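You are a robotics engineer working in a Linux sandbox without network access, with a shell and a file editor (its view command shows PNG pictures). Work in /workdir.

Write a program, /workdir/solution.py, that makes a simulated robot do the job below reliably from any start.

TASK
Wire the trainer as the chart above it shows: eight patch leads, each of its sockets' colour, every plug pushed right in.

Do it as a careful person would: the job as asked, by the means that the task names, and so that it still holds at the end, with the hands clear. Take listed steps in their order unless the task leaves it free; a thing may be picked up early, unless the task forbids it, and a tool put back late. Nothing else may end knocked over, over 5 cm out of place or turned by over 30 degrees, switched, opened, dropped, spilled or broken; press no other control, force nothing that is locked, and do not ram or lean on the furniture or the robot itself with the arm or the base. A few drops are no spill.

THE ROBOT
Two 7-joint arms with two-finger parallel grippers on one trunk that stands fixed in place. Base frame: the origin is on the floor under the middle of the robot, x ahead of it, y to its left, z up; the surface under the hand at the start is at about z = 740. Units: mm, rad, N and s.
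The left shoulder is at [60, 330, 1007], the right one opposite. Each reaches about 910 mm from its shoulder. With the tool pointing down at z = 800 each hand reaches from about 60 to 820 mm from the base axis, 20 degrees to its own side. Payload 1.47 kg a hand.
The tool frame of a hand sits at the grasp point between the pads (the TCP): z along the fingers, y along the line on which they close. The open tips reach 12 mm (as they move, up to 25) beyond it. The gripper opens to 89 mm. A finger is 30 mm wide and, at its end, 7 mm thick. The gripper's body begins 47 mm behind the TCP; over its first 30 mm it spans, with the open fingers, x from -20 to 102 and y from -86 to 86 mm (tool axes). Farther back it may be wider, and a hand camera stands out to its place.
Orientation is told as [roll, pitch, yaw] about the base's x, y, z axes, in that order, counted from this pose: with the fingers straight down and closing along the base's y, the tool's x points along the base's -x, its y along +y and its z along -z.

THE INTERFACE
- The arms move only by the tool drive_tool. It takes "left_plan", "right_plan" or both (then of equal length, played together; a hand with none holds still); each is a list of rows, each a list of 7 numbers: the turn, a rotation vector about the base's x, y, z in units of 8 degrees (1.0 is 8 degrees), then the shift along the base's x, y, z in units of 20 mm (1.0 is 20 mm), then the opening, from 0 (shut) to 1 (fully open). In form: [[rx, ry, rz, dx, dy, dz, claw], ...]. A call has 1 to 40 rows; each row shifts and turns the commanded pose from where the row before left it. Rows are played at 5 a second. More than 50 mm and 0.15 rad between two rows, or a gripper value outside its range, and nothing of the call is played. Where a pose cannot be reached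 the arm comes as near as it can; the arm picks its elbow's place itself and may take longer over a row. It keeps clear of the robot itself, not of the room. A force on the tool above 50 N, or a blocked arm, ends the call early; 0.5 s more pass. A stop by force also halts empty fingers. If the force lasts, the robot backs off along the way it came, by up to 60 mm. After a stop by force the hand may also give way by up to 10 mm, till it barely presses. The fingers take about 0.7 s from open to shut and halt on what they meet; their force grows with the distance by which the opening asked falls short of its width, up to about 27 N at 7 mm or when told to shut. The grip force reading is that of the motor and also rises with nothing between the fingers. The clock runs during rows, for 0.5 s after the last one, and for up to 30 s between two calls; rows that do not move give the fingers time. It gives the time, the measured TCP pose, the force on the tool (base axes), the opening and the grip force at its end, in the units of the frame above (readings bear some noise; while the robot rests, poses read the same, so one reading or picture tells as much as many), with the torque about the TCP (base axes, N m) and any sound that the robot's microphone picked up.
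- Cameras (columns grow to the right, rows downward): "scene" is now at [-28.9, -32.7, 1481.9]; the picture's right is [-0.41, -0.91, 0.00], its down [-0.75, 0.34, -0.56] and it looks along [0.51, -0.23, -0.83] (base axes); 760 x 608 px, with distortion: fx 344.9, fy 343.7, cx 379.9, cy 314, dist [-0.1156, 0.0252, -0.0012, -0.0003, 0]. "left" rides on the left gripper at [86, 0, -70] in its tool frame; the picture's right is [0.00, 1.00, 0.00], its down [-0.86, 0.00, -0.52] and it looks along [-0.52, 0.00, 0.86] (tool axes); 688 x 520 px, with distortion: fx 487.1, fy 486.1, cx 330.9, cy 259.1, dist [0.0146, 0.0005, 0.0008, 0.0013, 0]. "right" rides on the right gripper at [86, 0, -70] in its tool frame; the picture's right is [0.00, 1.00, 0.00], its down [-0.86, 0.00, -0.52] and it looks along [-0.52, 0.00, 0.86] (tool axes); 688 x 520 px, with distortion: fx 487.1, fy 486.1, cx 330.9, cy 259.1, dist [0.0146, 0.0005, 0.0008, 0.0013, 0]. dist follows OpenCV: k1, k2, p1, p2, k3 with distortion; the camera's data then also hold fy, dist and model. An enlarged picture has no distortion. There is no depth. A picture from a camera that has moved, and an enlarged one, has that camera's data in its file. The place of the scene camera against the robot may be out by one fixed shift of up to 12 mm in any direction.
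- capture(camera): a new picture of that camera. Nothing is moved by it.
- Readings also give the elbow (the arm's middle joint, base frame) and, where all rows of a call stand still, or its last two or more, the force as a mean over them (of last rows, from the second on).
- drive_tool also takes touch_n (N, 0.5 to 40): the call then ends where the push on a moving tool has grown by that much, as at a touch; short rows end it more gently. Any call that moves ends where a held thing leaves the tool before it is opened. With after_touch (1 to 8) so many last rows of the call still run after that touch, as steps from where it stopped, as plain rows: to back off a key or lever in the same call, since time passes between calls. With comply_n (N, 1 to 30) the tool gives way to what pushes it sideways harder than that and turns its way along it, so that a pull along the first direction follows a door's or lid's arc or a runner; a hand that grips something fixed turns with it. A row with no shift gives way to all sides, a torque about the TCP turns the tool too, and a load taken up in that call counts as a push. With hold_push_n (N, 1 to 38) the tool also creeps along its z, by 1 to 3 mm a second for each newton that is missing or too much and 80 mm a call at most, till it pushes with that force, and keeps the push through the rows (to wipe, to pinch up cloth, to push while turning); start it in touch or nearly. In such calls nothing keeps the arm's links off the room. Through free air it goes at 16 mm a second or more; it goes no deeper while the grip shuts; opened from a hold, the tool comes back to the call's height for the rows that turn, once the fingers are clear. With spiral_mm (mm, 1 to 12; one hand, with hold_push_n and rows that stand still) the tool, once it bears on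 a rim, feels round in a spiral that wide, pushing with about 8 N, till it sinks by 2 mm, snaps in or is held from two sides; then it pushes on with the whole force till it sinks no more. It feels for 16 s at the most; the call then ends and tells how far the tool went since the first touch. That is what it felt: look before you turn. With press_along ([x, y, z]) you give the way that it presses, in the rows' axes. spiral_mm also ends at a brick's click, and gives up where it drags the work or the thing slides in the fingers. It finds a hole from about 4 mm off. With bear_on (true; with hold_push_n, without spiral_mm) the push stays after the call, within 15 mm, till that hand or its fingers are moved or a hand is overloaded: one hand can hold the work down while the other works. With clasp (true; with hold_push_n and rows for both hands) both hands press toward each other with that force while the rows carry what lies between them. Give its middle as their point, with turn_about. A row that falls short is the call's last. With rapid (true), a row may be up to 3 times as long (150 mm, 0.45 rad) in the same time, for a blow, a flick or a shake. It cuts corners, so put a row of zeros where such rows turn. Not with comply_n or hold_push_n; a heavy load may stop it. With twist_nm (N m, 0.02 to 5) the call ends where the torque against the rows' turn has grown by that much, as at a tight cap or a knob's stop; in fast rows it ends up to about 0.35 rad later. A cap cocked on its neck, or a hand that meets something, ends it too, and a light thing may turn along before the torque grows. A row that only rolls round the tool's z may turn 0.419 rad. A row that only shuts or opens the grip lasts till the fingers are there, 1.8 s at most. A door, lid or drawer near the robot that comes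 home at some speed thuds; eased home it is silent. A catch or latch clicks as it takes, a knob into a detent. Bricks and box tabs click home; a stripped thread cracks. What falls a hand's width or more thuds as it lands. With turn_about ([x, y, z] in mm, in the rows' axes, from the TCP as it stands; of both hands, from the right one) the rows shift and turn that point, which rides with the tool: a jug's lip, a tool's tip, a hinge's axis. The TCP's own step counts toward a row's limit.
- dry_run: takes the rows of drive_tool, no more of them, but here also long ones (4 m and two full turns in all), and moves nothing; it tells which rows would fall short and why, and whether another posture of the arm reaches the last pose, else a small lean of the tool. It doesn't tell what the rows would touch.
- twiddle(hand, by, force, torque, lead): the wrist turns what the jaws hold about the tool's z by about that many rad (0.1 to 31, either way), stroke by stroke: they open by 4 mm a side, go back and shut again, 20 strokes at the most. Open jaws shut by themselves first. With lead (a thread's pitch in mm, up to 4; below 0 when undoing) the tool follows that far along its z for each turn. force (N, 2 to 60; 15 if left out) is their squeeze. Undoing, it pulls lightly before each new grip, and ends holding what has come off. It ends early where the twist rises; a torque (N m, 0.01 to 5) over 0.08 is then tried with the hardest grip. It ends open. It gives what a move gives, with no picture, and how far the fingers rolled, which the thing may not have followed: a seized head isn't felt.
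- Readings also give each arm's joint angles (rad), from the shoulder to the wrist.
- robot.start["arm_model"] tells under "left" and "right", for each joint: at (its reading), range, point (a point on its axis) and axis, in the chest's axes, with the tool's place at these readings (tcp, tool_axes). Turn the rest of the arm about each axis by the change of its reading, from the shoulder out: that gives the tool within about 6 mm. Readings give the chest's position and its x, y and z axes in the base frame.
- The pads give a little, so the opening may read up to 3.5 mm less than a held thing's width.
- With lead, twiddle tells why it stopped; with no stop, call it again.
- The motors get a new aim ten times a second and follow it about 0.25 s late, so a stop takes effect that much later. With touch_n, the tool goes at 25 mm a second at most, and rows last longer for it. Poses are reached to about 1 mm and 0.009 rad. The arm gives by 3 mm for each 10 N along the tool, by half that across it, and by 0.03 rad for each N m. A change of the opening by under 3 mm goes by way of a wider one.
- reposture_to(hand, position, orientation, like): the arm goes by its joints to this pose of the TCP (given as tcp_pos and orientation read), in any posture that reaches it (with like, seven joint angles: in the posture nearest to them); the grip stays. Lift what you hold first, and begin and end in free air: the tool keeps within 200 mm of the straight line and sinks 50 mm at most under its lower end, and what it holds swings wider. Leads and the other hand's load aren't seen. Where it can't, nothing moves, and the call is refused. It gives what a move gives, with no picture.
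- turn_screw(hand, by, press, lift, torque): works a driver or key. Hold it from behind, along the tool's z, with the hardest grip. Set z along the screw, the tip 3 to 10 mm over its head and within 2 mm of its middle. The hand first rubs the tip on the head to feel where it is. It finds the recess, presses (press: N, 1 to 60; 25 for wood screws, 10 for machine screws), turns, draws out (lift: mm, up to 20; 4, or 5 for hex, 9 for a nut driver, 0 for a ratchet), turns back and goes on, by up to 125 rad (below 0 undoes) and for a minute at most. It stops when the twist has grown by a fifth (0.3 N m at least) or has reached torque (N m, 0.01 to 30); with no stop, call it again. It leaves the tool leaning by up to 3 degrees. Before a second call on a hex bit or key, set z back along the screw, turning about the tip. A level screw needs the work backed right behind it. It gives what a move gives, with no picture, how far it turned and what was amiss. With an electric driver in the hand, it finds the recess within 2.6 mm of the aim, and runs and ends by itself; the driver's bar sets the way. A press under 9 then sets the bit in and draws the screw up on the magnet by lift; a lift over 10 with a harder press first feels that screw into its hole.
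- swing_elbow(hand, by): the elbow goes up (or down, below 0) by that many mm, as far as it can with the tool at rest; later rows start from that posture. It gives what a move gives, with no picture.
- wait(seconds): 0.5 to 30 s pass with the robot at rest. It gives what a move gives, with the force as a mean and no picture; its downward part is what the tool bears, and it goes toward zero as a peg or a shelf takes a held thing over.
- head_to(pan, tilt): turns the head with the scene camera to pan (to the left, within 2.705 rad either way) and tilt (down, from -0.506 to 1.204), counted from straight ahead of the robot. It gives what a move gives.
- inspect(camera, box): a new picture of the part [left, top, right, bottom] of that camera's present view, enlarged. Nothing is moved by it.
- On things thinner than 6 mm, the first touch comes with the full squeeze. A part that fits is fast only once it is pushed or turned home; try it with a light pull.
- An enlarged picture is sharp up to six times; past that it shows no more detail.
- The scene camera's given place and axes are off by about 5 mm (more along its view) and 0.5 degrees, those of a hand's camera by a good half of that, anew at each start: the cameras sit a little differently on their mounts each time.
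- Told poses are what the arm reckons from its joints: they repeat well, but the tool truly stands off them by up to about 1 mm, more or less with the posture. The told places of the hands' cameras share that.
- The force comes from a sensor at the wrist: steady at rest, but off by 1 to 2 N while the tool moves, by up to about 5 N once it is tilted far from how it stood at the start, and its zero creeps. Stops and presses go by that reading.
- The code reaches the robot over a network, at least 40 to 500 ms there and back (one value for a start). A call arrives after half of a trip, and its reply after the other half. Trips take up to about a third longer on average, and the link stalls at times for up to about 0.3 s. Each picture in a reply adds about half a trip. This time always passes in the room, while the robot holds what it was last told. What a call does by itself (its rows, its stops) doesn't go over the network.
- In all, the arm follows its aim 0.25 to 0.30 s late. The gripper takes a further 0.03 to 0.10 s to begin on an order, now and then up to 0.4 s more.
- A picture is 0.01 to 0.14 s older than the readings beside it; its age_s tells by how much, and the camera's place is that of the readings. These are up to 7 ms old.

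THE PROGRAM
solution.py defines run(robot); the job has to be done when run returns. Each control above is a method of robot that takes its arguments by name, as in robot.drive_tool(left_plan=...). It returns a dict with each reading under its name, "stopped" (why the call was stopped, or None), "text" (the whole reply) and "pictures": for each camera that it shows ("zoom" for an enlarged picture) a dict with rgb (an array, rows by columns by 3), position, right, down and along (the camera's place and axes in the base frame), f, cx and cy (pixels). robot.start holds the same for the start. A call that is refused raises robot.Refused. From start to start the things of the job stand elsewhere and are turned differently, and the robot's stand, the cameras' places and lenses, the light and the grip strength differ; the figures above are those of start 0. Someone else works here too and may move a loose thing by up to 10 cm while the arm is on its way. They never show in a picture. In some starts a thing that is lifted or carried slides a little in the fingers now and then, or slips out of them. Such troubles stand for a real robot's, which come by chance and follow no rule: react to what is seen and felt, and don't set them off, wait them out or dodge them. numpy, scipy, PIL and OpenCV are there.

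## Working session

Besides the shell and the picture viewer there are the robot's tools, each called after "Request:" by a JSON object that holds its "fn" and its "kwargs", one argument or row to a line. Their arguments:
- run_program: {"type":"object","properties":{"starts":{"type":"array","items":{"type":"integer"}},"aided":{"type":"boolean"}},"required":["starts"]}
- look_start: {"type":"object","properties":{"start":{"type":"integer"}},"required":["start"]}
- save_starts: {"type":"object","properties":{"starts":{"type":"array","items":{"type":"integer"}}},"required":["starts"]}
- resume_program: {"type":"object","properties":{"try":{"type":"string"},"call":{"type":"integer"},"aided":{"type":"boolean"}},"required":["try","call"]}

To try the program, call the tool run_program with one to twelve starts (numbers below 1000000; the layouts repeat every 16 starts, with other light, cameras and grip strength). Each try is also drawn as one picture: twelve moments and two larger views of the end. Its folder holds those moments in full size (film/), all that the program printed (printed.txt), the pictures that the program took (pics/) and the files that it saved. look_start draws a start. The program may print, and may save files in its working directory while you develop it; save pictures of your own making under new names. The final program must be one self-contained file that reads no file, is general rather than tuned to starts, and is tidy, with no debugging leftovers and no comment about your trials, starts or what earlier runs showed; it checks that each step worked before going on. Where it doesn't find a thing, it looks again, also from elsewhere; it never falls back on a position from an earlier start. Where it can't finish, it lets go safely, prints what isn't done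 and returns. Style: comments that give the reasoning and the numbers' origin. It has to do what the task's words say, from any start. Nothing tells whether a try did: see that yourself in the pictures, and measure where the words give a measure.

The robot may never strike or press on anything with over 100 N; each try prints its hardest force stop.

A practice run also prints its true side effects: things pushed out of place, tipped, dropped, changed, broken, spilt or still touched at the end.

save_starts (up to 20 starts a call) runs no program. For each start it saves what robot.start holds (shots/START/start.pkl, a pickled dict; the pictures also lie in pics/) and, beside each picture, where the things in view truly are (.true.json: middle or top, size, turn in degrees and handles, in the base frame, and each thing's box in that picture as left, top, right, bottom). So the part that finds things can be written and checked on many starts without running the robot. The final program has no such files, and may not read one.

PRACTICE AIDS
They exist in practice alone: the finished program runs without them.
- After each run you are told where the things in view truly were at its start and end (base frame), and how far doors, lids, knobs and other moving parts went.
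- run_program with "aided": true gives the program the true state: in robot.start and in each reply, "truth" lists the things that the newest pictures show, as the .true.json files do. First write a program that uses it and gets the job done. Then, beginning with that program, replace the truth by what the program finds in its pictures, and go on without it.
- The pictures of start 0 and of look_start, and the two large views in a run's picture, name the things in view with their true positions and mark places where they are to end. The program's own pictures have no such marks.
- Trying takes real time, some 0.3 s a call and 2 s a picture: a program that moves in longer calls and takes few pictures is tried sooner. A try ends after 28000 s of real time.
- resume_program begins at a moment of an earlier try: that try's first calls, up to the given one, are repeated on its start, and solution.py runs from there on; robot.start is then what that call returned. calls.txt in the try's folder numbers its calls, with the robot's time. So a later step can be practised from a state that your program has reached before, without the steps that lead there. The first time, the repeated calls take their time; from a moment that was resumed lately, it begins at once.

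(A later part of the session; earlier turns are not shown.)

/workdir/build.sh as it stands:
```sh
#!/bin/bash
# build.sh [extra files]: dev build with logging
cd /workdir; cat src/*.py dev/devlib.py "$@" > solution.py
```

View /workdir/tmp/a.png

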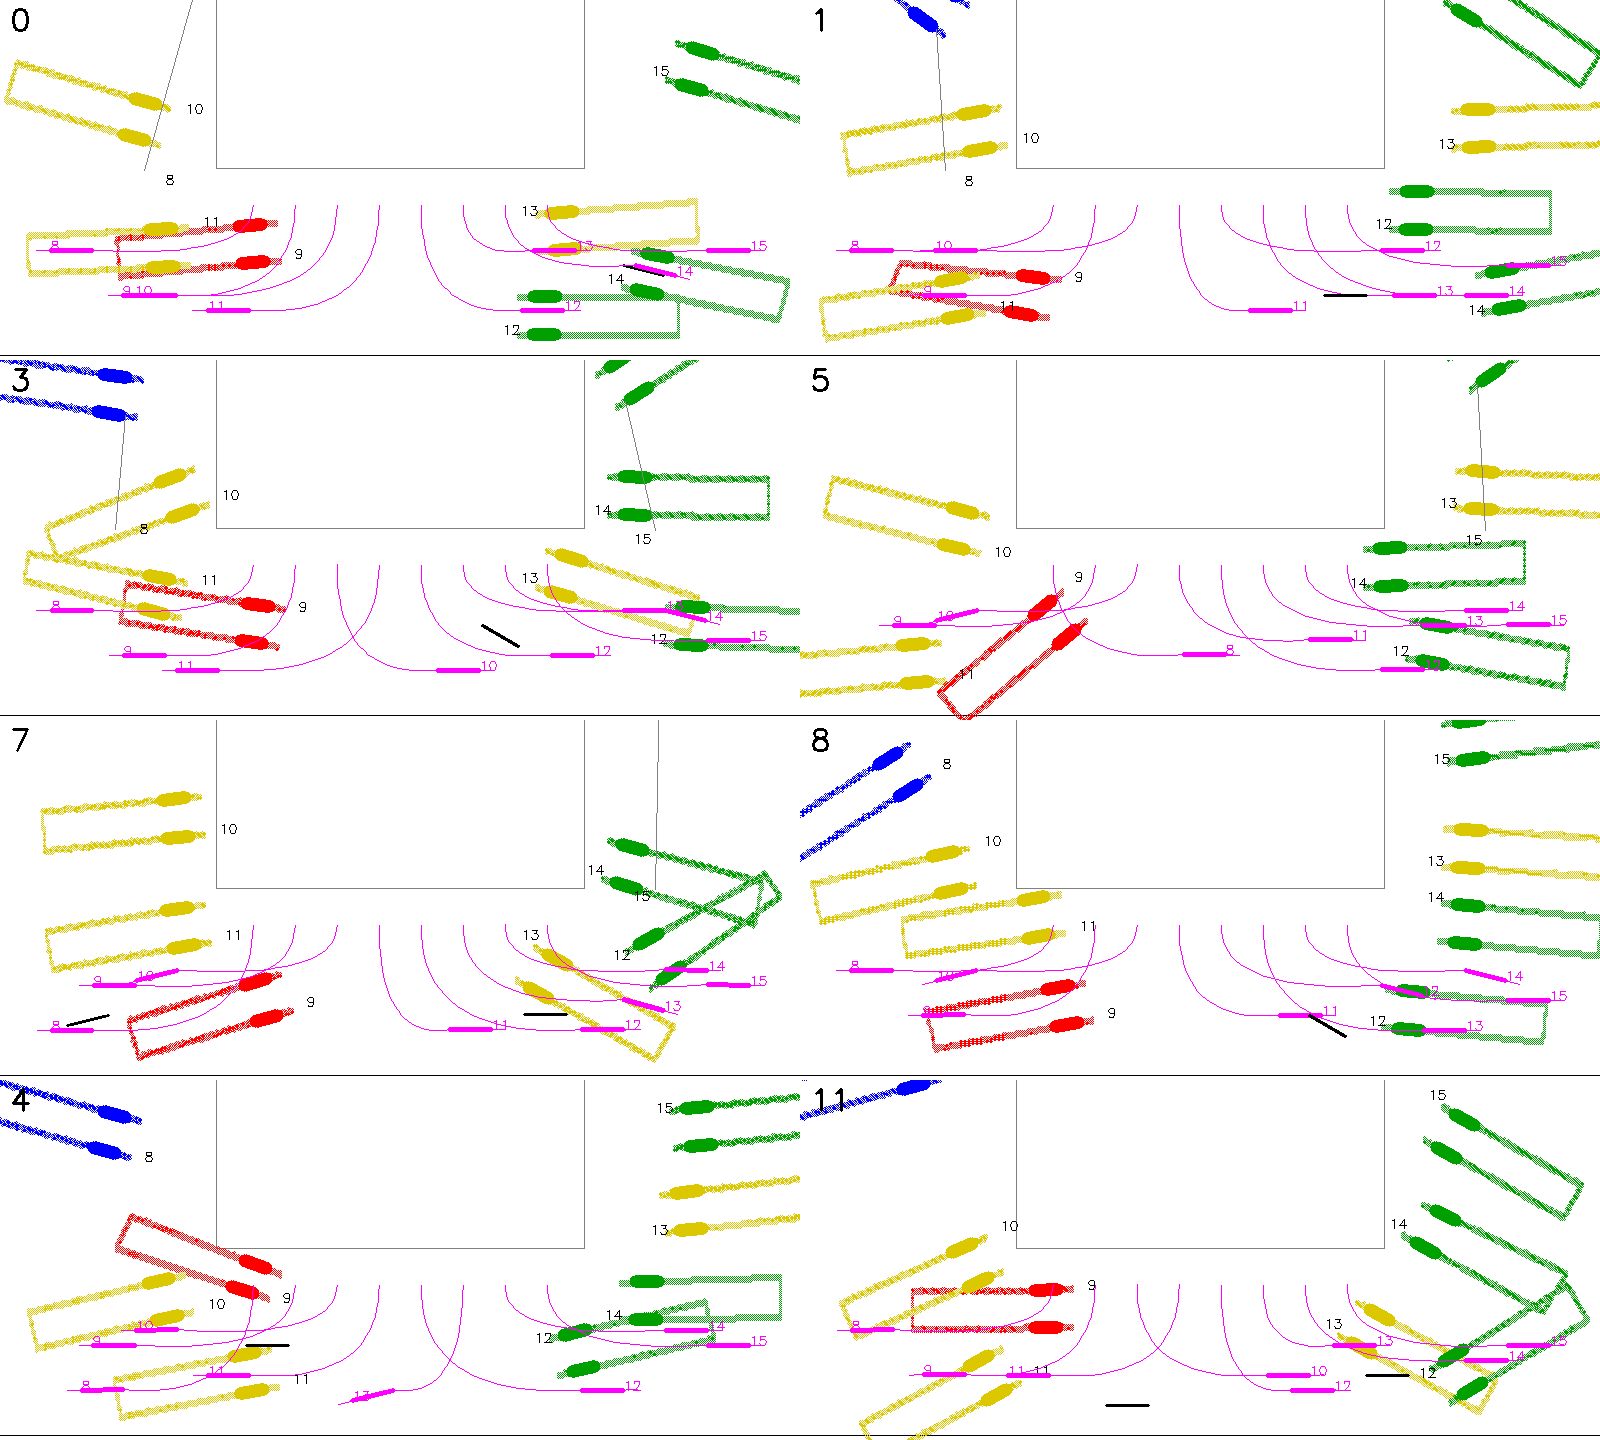

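```bash
cd /workdir && ./build.sh && python dev/undef.py; wc -l src/*.py
```

```text
unused ['__init__']
   115 src/10_geometry.py
   138 src/20_arm.py
   143 src/30_camera.py
   141 src/40_trainer.py
   311 src/45_plugs.py
   305 src/50_rig.py
   285 src/55_plans.py
   971 src/60_job.py
  2409 total
```

```bash
cd /workdir && sed -n 1,420p src/60_job.py
```

```text
# How a lead is handled on the way to its first socket: the arm's plan, the poses that lift the lead,
# carry it over and lay its free plug down, and that plug as it is to lie.
Laying = namedtuple("Laying", "cost plan lift over lay free")


class Lead:
    """One line of the chart."""

    def __init__(self, upper, lower, colour):
        self.upper, self.lower, self.colour = upper, lower, colour
        # Once finished, it hangs in a loop over these lower sockets, and a plug put in there
        # afterwards would pinch its cord. So it waits for them with one plug on the bench.
        self.span = set(range(min(lower, upper + 8), max(lower, upper + 8) + 1))
        self.free = None        # its plug on the bench, as last seen or as it was laid
        self.setbacks = 0


class Job:
    """Each lead is lifted by one plug, which goes into the lower socket; on the way there its other
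    plug is laid in front of the trainer, from where it is later taken to the upper socket. So one
    hand is enough for a lead, and the two take turns."""

    def __init__(self, robot):
        self.rig = Rig(robot)
        self.litter = Litter()
        self.colours, self.leads = [None] * 16, []
        self.plugged = set()        # sockets that have their plug
        self.begun = []             # leads in the order in which they were laid out
        self.failed = []            # (plug as it lay, grip) of each try to take one that failed
        self.missed = []            # ways into sockets that failed
        self.tried = []             # places to which plugs have been moved
        self.grip, self.held = USUAL, None      # the last grip, and its plug in the tool's axes
        self.near = {}              # hand: the bench frame as its camera last saw it from close by
        self.trouble = None         # the last setback

    @property
    def bench(self):
        return self.rig.bench

    def anchor(self, lead):
        """The socket of a lead that has just one plug in, else None."""
        ends = self.plugged & {lead.upper, lead.lower}
        return ends.pop() if len(ends) == 1 else None

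    def waiting(self, colour=None):
        return [lead for lead in self.begun if self.anchor(lead) is not None and colour in (None, lead.colour)]

    def owned(self, plug):
        return any(plug.matches(lead.free) for lead in self.waiting())

    def set_plugged(self, sockets):
        """A cord arcs out of its plug, and a finished lead's loop stands about 85 mm off the face."""
        self.plugged = sockets
        spheres = [(SOCKETS[s] + 60 * FACE_N, 40) for s in sockets] + [
            ((SOCKETS[lead.upper] + SOCKETS[lead.lower]) / 2 + [-85, 0, 25], 60)
            for lead in self.leads if {lead.upper, lead.lower} <= sockets]
        self.rig.cords = np.array([[*self.bench.point(centre), radius] for centre, radius in spheres]).reshape(-1, 4)

    # ---- finding the trainer and reading the chart ----

    def wide_views(self):
        """Pictures in which to seek the trainer, from more and more places."""
        rig = self.rig
        view = View(rig.robot.start["pictures"]["scene"])
        middle = [*view.size * 0.25, *view.size * 0.75]
        yield view
        yield rig.zoom(middle)
        for hand in HANDS:
            yield rig.look(hand)
        for hand in HANDS:
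            # The hands start high over the bench, and may be what hides it.
            rig.drive(hand, [shifted(rig.pose(hand), [-30, 130 * SIDE[hand], 20])])
            yield rig.look(hand)
        yield rig.zoom(middle)
        for tilt in (0.9, 0.6):
            for pan in (0.0, 0.45, -0.45, 0.9, -0.9):
                rig.call("head_to", pan=pan, tilt=tilt)
                yield rig.zoom(middle)

    def note_colours(self, view, bench):
        self.colours = [new or old for old, new in zip(self.colours, socket_colours(view, bench))]

    def find_bench(self):
        """Find the trainer roughly, then to a millimetre with a hand's camera."""
        rig = self.rig
        rough = next((b for b in (find_trainer(v, BENCH_Z) for v in self.wide_views()) if b), None)
        if rough is None:
            raise Setback("the trainer isn't in sight")
        rig.bench = Bench([*rough.origin[:2], BENCH_Z], rough.yaw)
        first = HANDS[int(rough.origin[1] < 0)]
        for (distance, aside), hand in itertools.product(((420, 30), (470, 70)), (first, OTHER[first])):
            self.begin(hand)
            view = rig.look_at(hand, self.bench.point([-60, aside * SIDE[hand], 50]), distance, (30, 15, 45), 40)
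            bench = view and find_trainer(view, BENCH_Z)
            if bench:
                self.note_colours(view, bench)
                rig.bench = refit_bench(bench, [(view, ring_pixels(view, bench, self.colours))])
                self.litter.note(view, self.bench, ())
                DEV_log("bench", self.bench.origin, np.degrees(self.bench.yaw))  # DEV
                return
        raise Setback("no hand's camera could make out the sockets")

    def scene_view(self, corners):
        """An enlarged picture of these bench-frame points, with the head turned to them."""
        rig, corners = self.rig, self.bench.point(corners)
        way = corners.mean(0) - View(rig.robot.start["pictures"]["scene"]).eye
        rig.call("head_to", pan=float(np.arctan2(way[1], way[0])),
                 tilt=float(min(1.2, np.arctan2(-way[2], np.hypot(*way[:2])))))
        view = View(rig.picture("scene"))
        uv = view.project(corners)
        return rig.zoom([*np.maximum(uv.min(0) - 8, 0), *np.minimum(uv.max(0) + 8, view.size)])

    def learn_chart(self):
        for hand in HANDS:
            self.park(hand)
        corners = [(x, y, z) for x, z in ((BOX_FRONT, 20), (BENCH_BACK, 440)) for y in (-CHART_SIDE, CHART_SIDE)]
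        for hand in (None,) + HANDS:
            if hand is None:
                view = self.scene_view(corners)
                # The scene camera's place is too uncertain to go by the bench frame of the hands.
                bench = find_trainer(view, BENCH_Z) or self.bench
            else:
                self.begin(hand)
                view = self.rig.look_at(hand, self.bench.point(CHART_FOOT + 90 * CHART_UP), 500, (60, 50, 70))
                bench = self.bench
            if view:
                self.note_colours(view, bench)
                self.leads = [Lead(upper, lower, self.colours[lower]) for upper, lower in read_chart(view, bench, self.colours)]
                if self.leads:
                    return
        raise Setback("the chart can't be read")

    # ---- taking turns ----

    def park(self, hand):
        """Put a hand high up at its own side, out of the other one's way and out of the picture."""
        if hand not in self.rig.parked and self.rig.reach(hand, [
                ((self.bench.point([x, y * SIDE[hand], 350]), TOOL_DOWN), (560 - y) / 80 + abs(x + 150) / 150)
                for x in (-60, -150, -260) for y in (560, 490, 420)]):
            self.rig.parked.add(hand)

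    def begin(self, hand):
        self.park(OTHER[hand])
        self.rig.parked.discard(hand)

    def hands(self, y=0.0):
        """The hands, the better one first for work at this y of the bench frame: near the middle
        that which is out, else that of the side."""
        return sorted(HANDS, key=lambda hand: 200 * (hand in self.rig.parked) - y * SIDE[hand])

    def go(self, hand, poses, speed=150.0, **options):
        """Drive through the poses, and make sure that the tool got there."""
        rig = self.rig
        if not rig.drive(hand, poses, speed, **options):
            raise Setback("the %s hand was stopped: %s" % (hand, rig.now["stopped"]))
        position, axes = rig.pose(hand)
        if np.linalg.norm(position - poses[-1][0]) > 6 or angle_between(axes, poses[-1][1]) > 0.06:
            raise Setback("the %s hand fell short of its pose" % hand)

    def holding(self, hand):
        """A plug's 13 mm read as about 12 between the pads."""
        return self.rig.claw[hand] == 0 and self.rig.width(hand) > 9

    def check_hold(self, hand):
        if not self.holding(hand):
            raise Setback("the %s plug slipped out of the fingers" % self.held.colour)

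    # ---- plugs on the bench ----

    def survey(self, spot, distance=440, **options):
        """Look at a part of the bench. Returns the picture and the plugs that lie there."""
        view = None
        for hand in self.hands(spot[1]):
            if view is None:
                self.begin(hand)
                view = self.rig.look_at(hand, self.bench.point([*spot, 0]), distance, **options)
        found = self.litter.note(view, self.bench, self.plugged) if view else []
        DEV_log("survey", np.round(spot), " ".join("%s(%d,%d) %.2f c%d/%d" % (p.colour[0], *self.bench.local(p.face)[:2], p.outline, *crowding(p)) for p in found))  # DEV
        return view, found

    def hand_room(self, pose):
        """How far the gripper's body and camera stay from the plugs that are in, and their cords' first stretch."""
        centres, radii = map(np.array, zip(*Arm.HAND_BALLS[:-2]))
        plugs = self.bench.point(SOCKETS[list(self.plugged), None] + np.outer([20, 40, 60], FACE_N)).reshape(-1, 1, 3)
        return (np.linalg.norm(pose[0] + centres @ pose[1].T - plugs, axis=2) - radii).min(initial=np.inf)

    def failures(self, plug, grip=None):
        """How often it has failed to take a plug as it lies now, by this grip or by any."""
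        return sum(plug.matches(other, 8) and (grip is None or grip[:3] == tried[:3]) for other, tried in self.failed)

    def grips(self, plug, kinds=USUAL_GRIPS):
        """The grips of these kinds that have room round a lying plug, as (cost, grip), best first."""
        slants, twists, behinds = kinds
        found = []
        for slant, twist in itertools.product(slants, twists):
            options = []
            for behind, opening in itertools.product(behinds, (OPEN, NARROW)):
                grip = Grip(slant, twist, behind)
                # Turned by a degree, the 30 mm of a pad need 0.6 mm more room for the plug.
                grip = grip._replace(opening=opening + 0.6 * abs(skew(grip)))
                cords, high = crowding(plug, grip)
                if high < 8 and bite(grip) > 9 and not self.failures(plug, grip):
                    options.append((cords / 12 + (opening < OPEN) / 2 + abs(slant - slants[0]) / 30 + abs(skew(grip)) / 12
                                    + (twist > 90) + 2 * askew(grip) + abs(behind - GRIP_BEHIND) / 25 + self.under_loops(plug.at(behind)), grip))
            found += sorted(options)[:1]
        return sorted(o for o in found if o[0] < 7 or kinds is ANY_GRIPS)

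    def under_loops(self, point):
        """A cost for fingers that come down where the loops of finished leads may hang over the bench."""
        x, y, _ = self.bench.local(point)
        near = any({lead.upper, lead.lower} <= self.plugged and abs(y - SOCKETS[[lead.upper, lead.lower], 1].mean()) < 90
                   for lead in self.leads)
        return near * np.clip((x + 170) / 20, 0, 2.5)

    def plan_taking(self, hand, plug, grip, onward=()):
        """A plan from over a lying plug, round it, and on through further poses."""
        grasp = grasp_pose(plug, self.bench, grip)
        if min(self.hand_room(shifted(grasp, height * UP)) for height in (0, 35, 70)) < 12:
            return Plan.none(hand)
        return self.rig.plan(hand, [hover_pose(grasp), shifted(grasp, 75 * UP), grasp, *onward])

    def look_closely(self, hand, plug):
        """A lying plug as seen from just over it. Its own cord may stand up between it and the camera;
        a step to the side then uncovers it."""
        rig, hover, sightings = self.rig, self.rig.aim[hand], []
        for aside in (0, 14, -14):
            if aside:
                self.go(hand, [shifted(hover, aside * hover[1][:, 1] + 10 * UP)], 80)
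            view = rig.look(hand)
            sightings += [p for p in lying_plugs(view, self.bench, self.plugged, [plug.colour]) if p.matches(plug)]
            DEV_log("close look", [((p.face - plug.face)[:2].round(1).tolist(), round(p.outline, 2)) for p in sightings])  # DEV
            if any(p.outline > 0.6 for p in sightings):
                break
        if not sightings and coloured(view, plug, [plug.colour]) < 0.9:
            raise Setback("the %s plug isn't where it was" % plug.colour)
        return max(sightings, key=lambda p: p.outline, default=plug)

    def take(self, plug, grip, plan, cord=False):
        """Pick up a lying plug, or a stretch of cord, till it is clear of the bench."""
        rig, hand = self.rig, plan.hand
        self.begin(hand)
        self.failed.append((plug, grip))
        DEV_log("take", hand, plug.colour, self.bench.local(plug.face), plug.pin, grip, crowding(plug, grip), plan.cost)  # DEV
        if abs(rig.claw[hand] * FULL_OPEN - grip.opening) > 1:
            rig.grip(hand, grip.opening)
        if not rig.travel(hand, plan.first, plan.costs):
            raise Setback("no way to the %s plug" % plug.colour)
        plug = plug if cord else self.look_closely(hand, plug)
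        grasp = grasp_pose(plug, self.bench, grip)
        # Straight down, so that the camera doesn't shove the plug along by its cord, and by feel,
        # since a finger may get into a hanging loop.
        self.go(hand, [shifted(grasp, 75 * UP)], 110)
        if not rig.drive(hand, [shifted(grasp, 8 * UP)], 25, touch_n=4.0) and rig.pose(hand)[0][2] - grasp[0][2] > 9:
            raise Setback("the fingers came down on something")
        self.close_on(hand, plug, grip, cord)
        self.failed.pop()

    def touch_down(self, hand, plug, grip, blind):
        """From just over the bench: feel for it, with the fingers round a plug. Returns their pose and the
        grip that they will get there. The cord may pull the plug along, or shove it as the camera presses
        on it. Then they follow; where it keeps drawing back, they make do with a hold nearer its face."""
        rig = self.rig
        for shortest in (-7, -7, -9, -14):
            grasp = grasp_pose(plug, self.bench, grip)
            rig.drive(hand, [shifted(grasp, -5 * UP)], 15, touch_n=2.0)
            off = rig.pose(hand)[0] - grasp[0]
            DEV_log("touch", off)  # DEV
            likely = Plug(plug.colour, plug.face + np.clip(off, -2, 2.5), plug.pin)
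            seen = not blind and plug_at_hand(rig.look(hand), likely) or likely
            # A plug that sits well is seen 2 mm ahead of its place from a slant of 60 degrees, give or take 2.
            ahead, aside = np.array([plug.pin, np.cross(UP, plug.pin)]) @ (seen.at(grip.behind) - likely.at(grip.behind))
            ahead -= 4 * np.cos(np.radians(grip.slant)) * (seen is not likely)
            turned = np.degrees(np.arcsin(np.cross(plug.pin, seen.pin)[2]))
            # Too far ahead, a plug that is turned would be caught by its cone, and stay turned.
            if shortest < ahead < 4.5 - abs(turned) / 3 and abs(aside) < 4.5 and abs(turned) < 13:
                if off[2] > 5.5:
                    raise Setback("the fingers came down on something")
                return grasp, grip._replace(behind=grip.behind + ahead * (ahead < -4.5))
            if ahead < -20 and rig.width(hand) < RELEASE:       # its face has to get back in between the pads
                rig.grip(hand, NARROW)
            plug = Plug(plug.colour, plug.at(-ahead - 2) + aside * np.cross(UP, plug.pin), plug.pin).turned(
                turned - np.clip(turned, -6, 6), grip.behind)
            DEV_log("follow %.1f %.1f %.0f" % (ahead, aside, turned))  # DEV
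            height = (off[2] + 4) * UP
            rig.drive(hand, [shifted(grasp, height), shifted(grasp_pose(plug, self.bench, grip), height)], 25, touch_n=4.0)
        raise Setback("the %s plug keeps sliding from between the fingers" % plug.colour)

    def close_on(self, hand, plug, grip, cord=False):
        """From just over the bench: shut the fingers on a plug or a cord, and lift it clear."""
        rig = self.rig
        grasp, grip = self.touch_down(hand, plug, grip, blind=cord or grip.twist != 0 or grip.slant > 90)
        rig.grip(hand, 0)
        # On a plug's cone they would close further, and on a plug and a cord less far.
        if not (1 < rig.width(hand) < 5.5 if cord else 11.2 < rig.width(hand) < 14):
            rig.grip(hand, grip.opening)
            raise Setback("the fingers didn't close on the %s lead alone" % plug.colour)
        self.grip, self.held = grip, usual_hold(plug.colour, grip)
        DEV_log("closed", round(grip.behind, 1), rig.width(hand))  # DEV
        self.go(hand, [shifted(grasp, 25 * UP)], 80)

    def put_down(self, hand, grasp):
        """Lower the held plug from just over this pose, let it go and back off."""
        rig = self.rig
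        rig.drive(hand, [shifted(grasp, -3 * UP)], 20, touch_n=2.0)
        rig.grip(hand, min(OPEN, self.grip.opening))
        self.go(hand, [shifted(rig.aim[hand], 60 * UP), hover_pose(grasp)], 120)

    def change_grip(self, hand, place):
        """The hand leans as for the usual grip, just over the place, and holds the plug pin up. Set its tail
        down and loosen the fingers, so that it drops flat between them; then take it anew. They stay close
        round it meanwhile, since a cord with a kink would spring it round."""
        self.rig.drive(hand, [shifted(grasp_pose(place, self.bench), -5 * UP)], 15, touch_n=2.0)
        DEV_log("change grip", self.rig.pose(hand)[0] - grasp_pose(place, self.bench)[0])  # DEV
        self.rig.grip(hand, CAGE)
        self.close_on(hand, place, USUAL)

    def carry(self, hand, plug, poses):
        """Carry a plug that has just been taken, and feel for its cord. If that is caught, or plugged
        in after all, the plug is put back. A lead weighs next to nothing, and a socket holds 10 N."""
        rig, passed = self.rig, [self.rig.aim[hand], *poses]
        try:
            self.go(hand, poses, 125, touch_n=6.0)
        except Setback:
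            if self.holding(hand):
                self.failed += [(plug, self.grip)] * 2
                leg = np.argmin([min(np.linalg.norm(p[0] - rig.aim[hand][0]) + 100 * angle_between(p[1], rig.aim[hand][1])
                                     for p in line_of_poses(a, b, 3)) for a, b in zip(passed, passed[1:])])
                self.go(hand, passed[leg::-1], 80, touch_n=15.0)
                self.put_down(hand, shifted(passed[0], -25 * UP))
            raise

    def lanes(self, lead, way, litter):
        """Where a lead's free plug may be laid while the other goes this way into its socket, as (cost, plug),
        best first: on bare bench in front of the trainer and along it, pointing away from the socket."""
        bench, socket, room, same, options = self.bench, way.socket, litter.room(), litter.room([lead.colour]), {}
        kin = np.array([other.free.face for other in self.waiting(lead.colour) if other is not lead]).reshape(-1, 3)
        plugs = np.array([p.at(GRIP_BEHIND) for p in litter.plugs]).reshape(-1, 3)
        # A lead that has to wait lies farthest out, and on no other lead.
        waits = bool(lead.span - self.plugged - {socket})
        for x, toward, lean, far in itertools.product(range(-210, -149, 15), (1, -1), (0, 15), (70, 100, 130, 160)):
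            pin = turn(UP, toward * lean) @ [0, toward, 0]
            tail = np.array([x, SOCKETS[socket, 1] + toward * far, BODY_R])
            plug = Plug(lead.colour, bench.point(tail + PLUG_LEN * pin), bench.way(pin))
            body, dragged = (litter.index(bench, plug.at(np.arange(a, b, 8))) for a, b in ((-16, 70), (-PIN_LEN - DRAG, -16)))
            line = lead_line(bench, socket, plug)
            on_others = max(0, 15 - room[litter.index(bench, line)].min()) / 10 + (nearest(plugs, line) < 25).sum()
            cost = (max(0, 42 - room[body].min()) / 5 + max(0, 20 - room[dragged].min()) / 12
                    # It lands up to 35 mm off along the lane and 20 across. The fingers can stand on a cord, but not on a plug.
                    + np.maximum(0, 45 - nearest(plugs, plug.at(np.arange(-16, 55, 10)))).sum() / 10
                    + max(0, 60 - same[body].min()) / 30 + np.maximum(0, 100 - nearest(kin, plug.face[None])).sum() / 25
                    + max(0, 60 - self.hand_room(grasp_pose(plug, bench))) / 15
                    + max(0, BENCH_FRONT + 50 - (tail + (PLUG_LEN + PIN_LEN + DRAG) * pin)[0]) / 12
                    # At 205 mm from tail to tail the cord has too little slack to curl up behind the plug.
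                    + abs(np.linalg.norm(tail - SOCKETS[socket] - PLUG_LEN * FACE_N) - 205) / 22
                    + self.under_loops(plug.at(GRIP_BEHIND))
                    + 0.8 * (far < 160)     # it may land 25 mm nearer, where the camera has no room
                    + 2.0 * (toward * way.azimuth < 0)      # laid away from the hand's side, the cord gets a coil
                    + 1.5 * (waits and toward * SOCKETS[socket, 1] < 0)     # the other side is needed for its own leads
                    + (abs(x + 200) / 40 + 1.6 * on_others if waits else abs(x + 175) / 60 + 0.4 * on_others))
            options.setdefault((toward, far, x < -170), []).append((cost, plug))
        # Of lanes that are much the same to the arm, only the best is kept.
        return sorted((min(alike, key=lambda o: o[0]) for alike in options.values()), key=lambda o: o[0])

    def berths(self, lead, litter, fars=(115, 130, 145, 160, 175), outmost=-225):
        """Where a lead's free plug may be set down by hand, as (cost, plug): much as in a lane, but it needs
        no more room than the fingers do. Leaning out, it would bring the camera down on its cord."""
        bench, room, socket, options = self.bench, litter.room(), self.anchor(lead), {}
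        socket = lead.lower if socket is None else socket
        # A cord with a coil in it is shorter, and draws the plug back.
        best_stretch = 200 - 10 * min(lead.setbacks, 3)
        for x, toward, lean, far in itertools.product(range(outmost, -149, 15), (1, -1), (0, 15, 30), fars):
            pin = turn(UP, toward * lean) @ [0, toward, 0]
            tail = np.array([x, SOCKETS[socket, 1] + toward * far, BODY_R])
            plug = Plug(lead.colour, bench.point(tail + PLUG_LEN * pin), bench.way(pin))
            stretch, edge = np.linalg.norm(tail - SOCKETS[socket] - PLUG_LEN * FACE_N), bench.local(plug.face)[0] - BENCH_FRONT
            if stretch < 225 and edge > 25:
                cost = (max(0, 30 - room[litter.index(bench, plug.at(np.arange(-16, 50, 6)))].min()) / 3
                        + max(0, 50 - self.hand_room(grasp_pose(plug, bench))) / 12 + self.under_loops(plug.at(GRIP_BEHIND))
                        + np.clip(45 - camera_room(bench, plug, socket), 0, 30) / 20
                        + min(abs(stretch - best_stretch), 50) / 20 + max(0, 60 - edge) / 20 + (lean / 20) ** 2)
                options.setdefault((toward, far < 140, x < -175, lean), []).append((cost, plug))
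        return [min(alike, key=lambda o: o[0]) for alike in options.values()]

    def places(self, plug):
        """Where a loose plug may be moved to, as (cost, plug): beside or in front of the trainer,
        clear of other leads and pointing toward the middle."""
        bench, room, found = self.bench, self.litter.room(), []
        for x, y, swing in itertools.product(range(-190, -60, 30), range(-375, 400, 30), (0, -20, 20, -45, 45, -90, 90, 135, -135, 180)):
            place = Plug(plug.colour, bench.point([x, y, BODY_R]), turn(UP, swing) @ plug.pin)
            away = np.linalg.norm(place.face - plug.face)
            if (x < -125 or abs(y) > 230) and 80 < away < 400 and bench.local(place.at(PLUG_LEN))[0] > BENCH_FRONT + 40:
                clear = room[self.litter.index(bench, place.at(np.arange(-10, 50, 10)))].min()
                found.append((away / 120 + max(0, 40 - clear) / 5 + 2 * (1 + bench.way([0, np.sign(y), 0]) @ place.pin), place))
        return found

    def least_turned(self, places, pin):
        """The places in order for a plug that now points along `pin`. Those that it has been laid at
        before, to no avail, come last."""
        return [p for _, p in sorted(places, key=lambda o: o[0] + abs(np.radians(swing(self.bench, pin, o[1].pin)))
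                                     + 3 * sum(o[1].matches(p, 40) for p in self.tried))]

    def moves(self, plug, places, usable, hands, to_change=False):
        """Ways to take a plug by any grip that reaches it, and bring it to one of the places at which
        usable(place) holds: (place, grip, poses, plan), the better ones first."""
        grips = [grip for _, grip in self.grips(plug, STEEP_GRIPS if to_change else ANY_GRIPS)
                 if self.failures(plug) < 5 and not (to_change and askew(grip))]
        takes = [take for hand in hands for take in itertools.islice(
            ((hand, grip) for grip in grips if self.plan_taking(hand, plug, grip).cost < 7), 4)]
        places = filter(usable, self.least_turned(places, plug.pin)[:24]) if takes else ()
        for place, (hand, grip) in ((p, t) for p in itertools.islice(places, 5) for t in takes):
            poses = moving_poses(self.bench, plug, grip, place, USUAL if to_change else squared(grip))
            plan = self.plan_taking(hand, plug, grip, poses)
            if plan.cost < 7:
                yield place, grip, poses, plan

    def move_plug(self, plug, places, usable):
        """Lay a plug at the best of the usable places. Returns it as it was laid, or None if there is no way."""
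        for place, grip, poses, plan in self.moves(plug, places, usable, self.hands(self.bench.local(plug.face)[1])):
            DEV_log("move plug", plug.colour, self.bench.local(plug.face), "to", self.bench.local(place.face), place.pin, tuple(grip), plan.cost)  # DEV
            self.tried.append(place)
```

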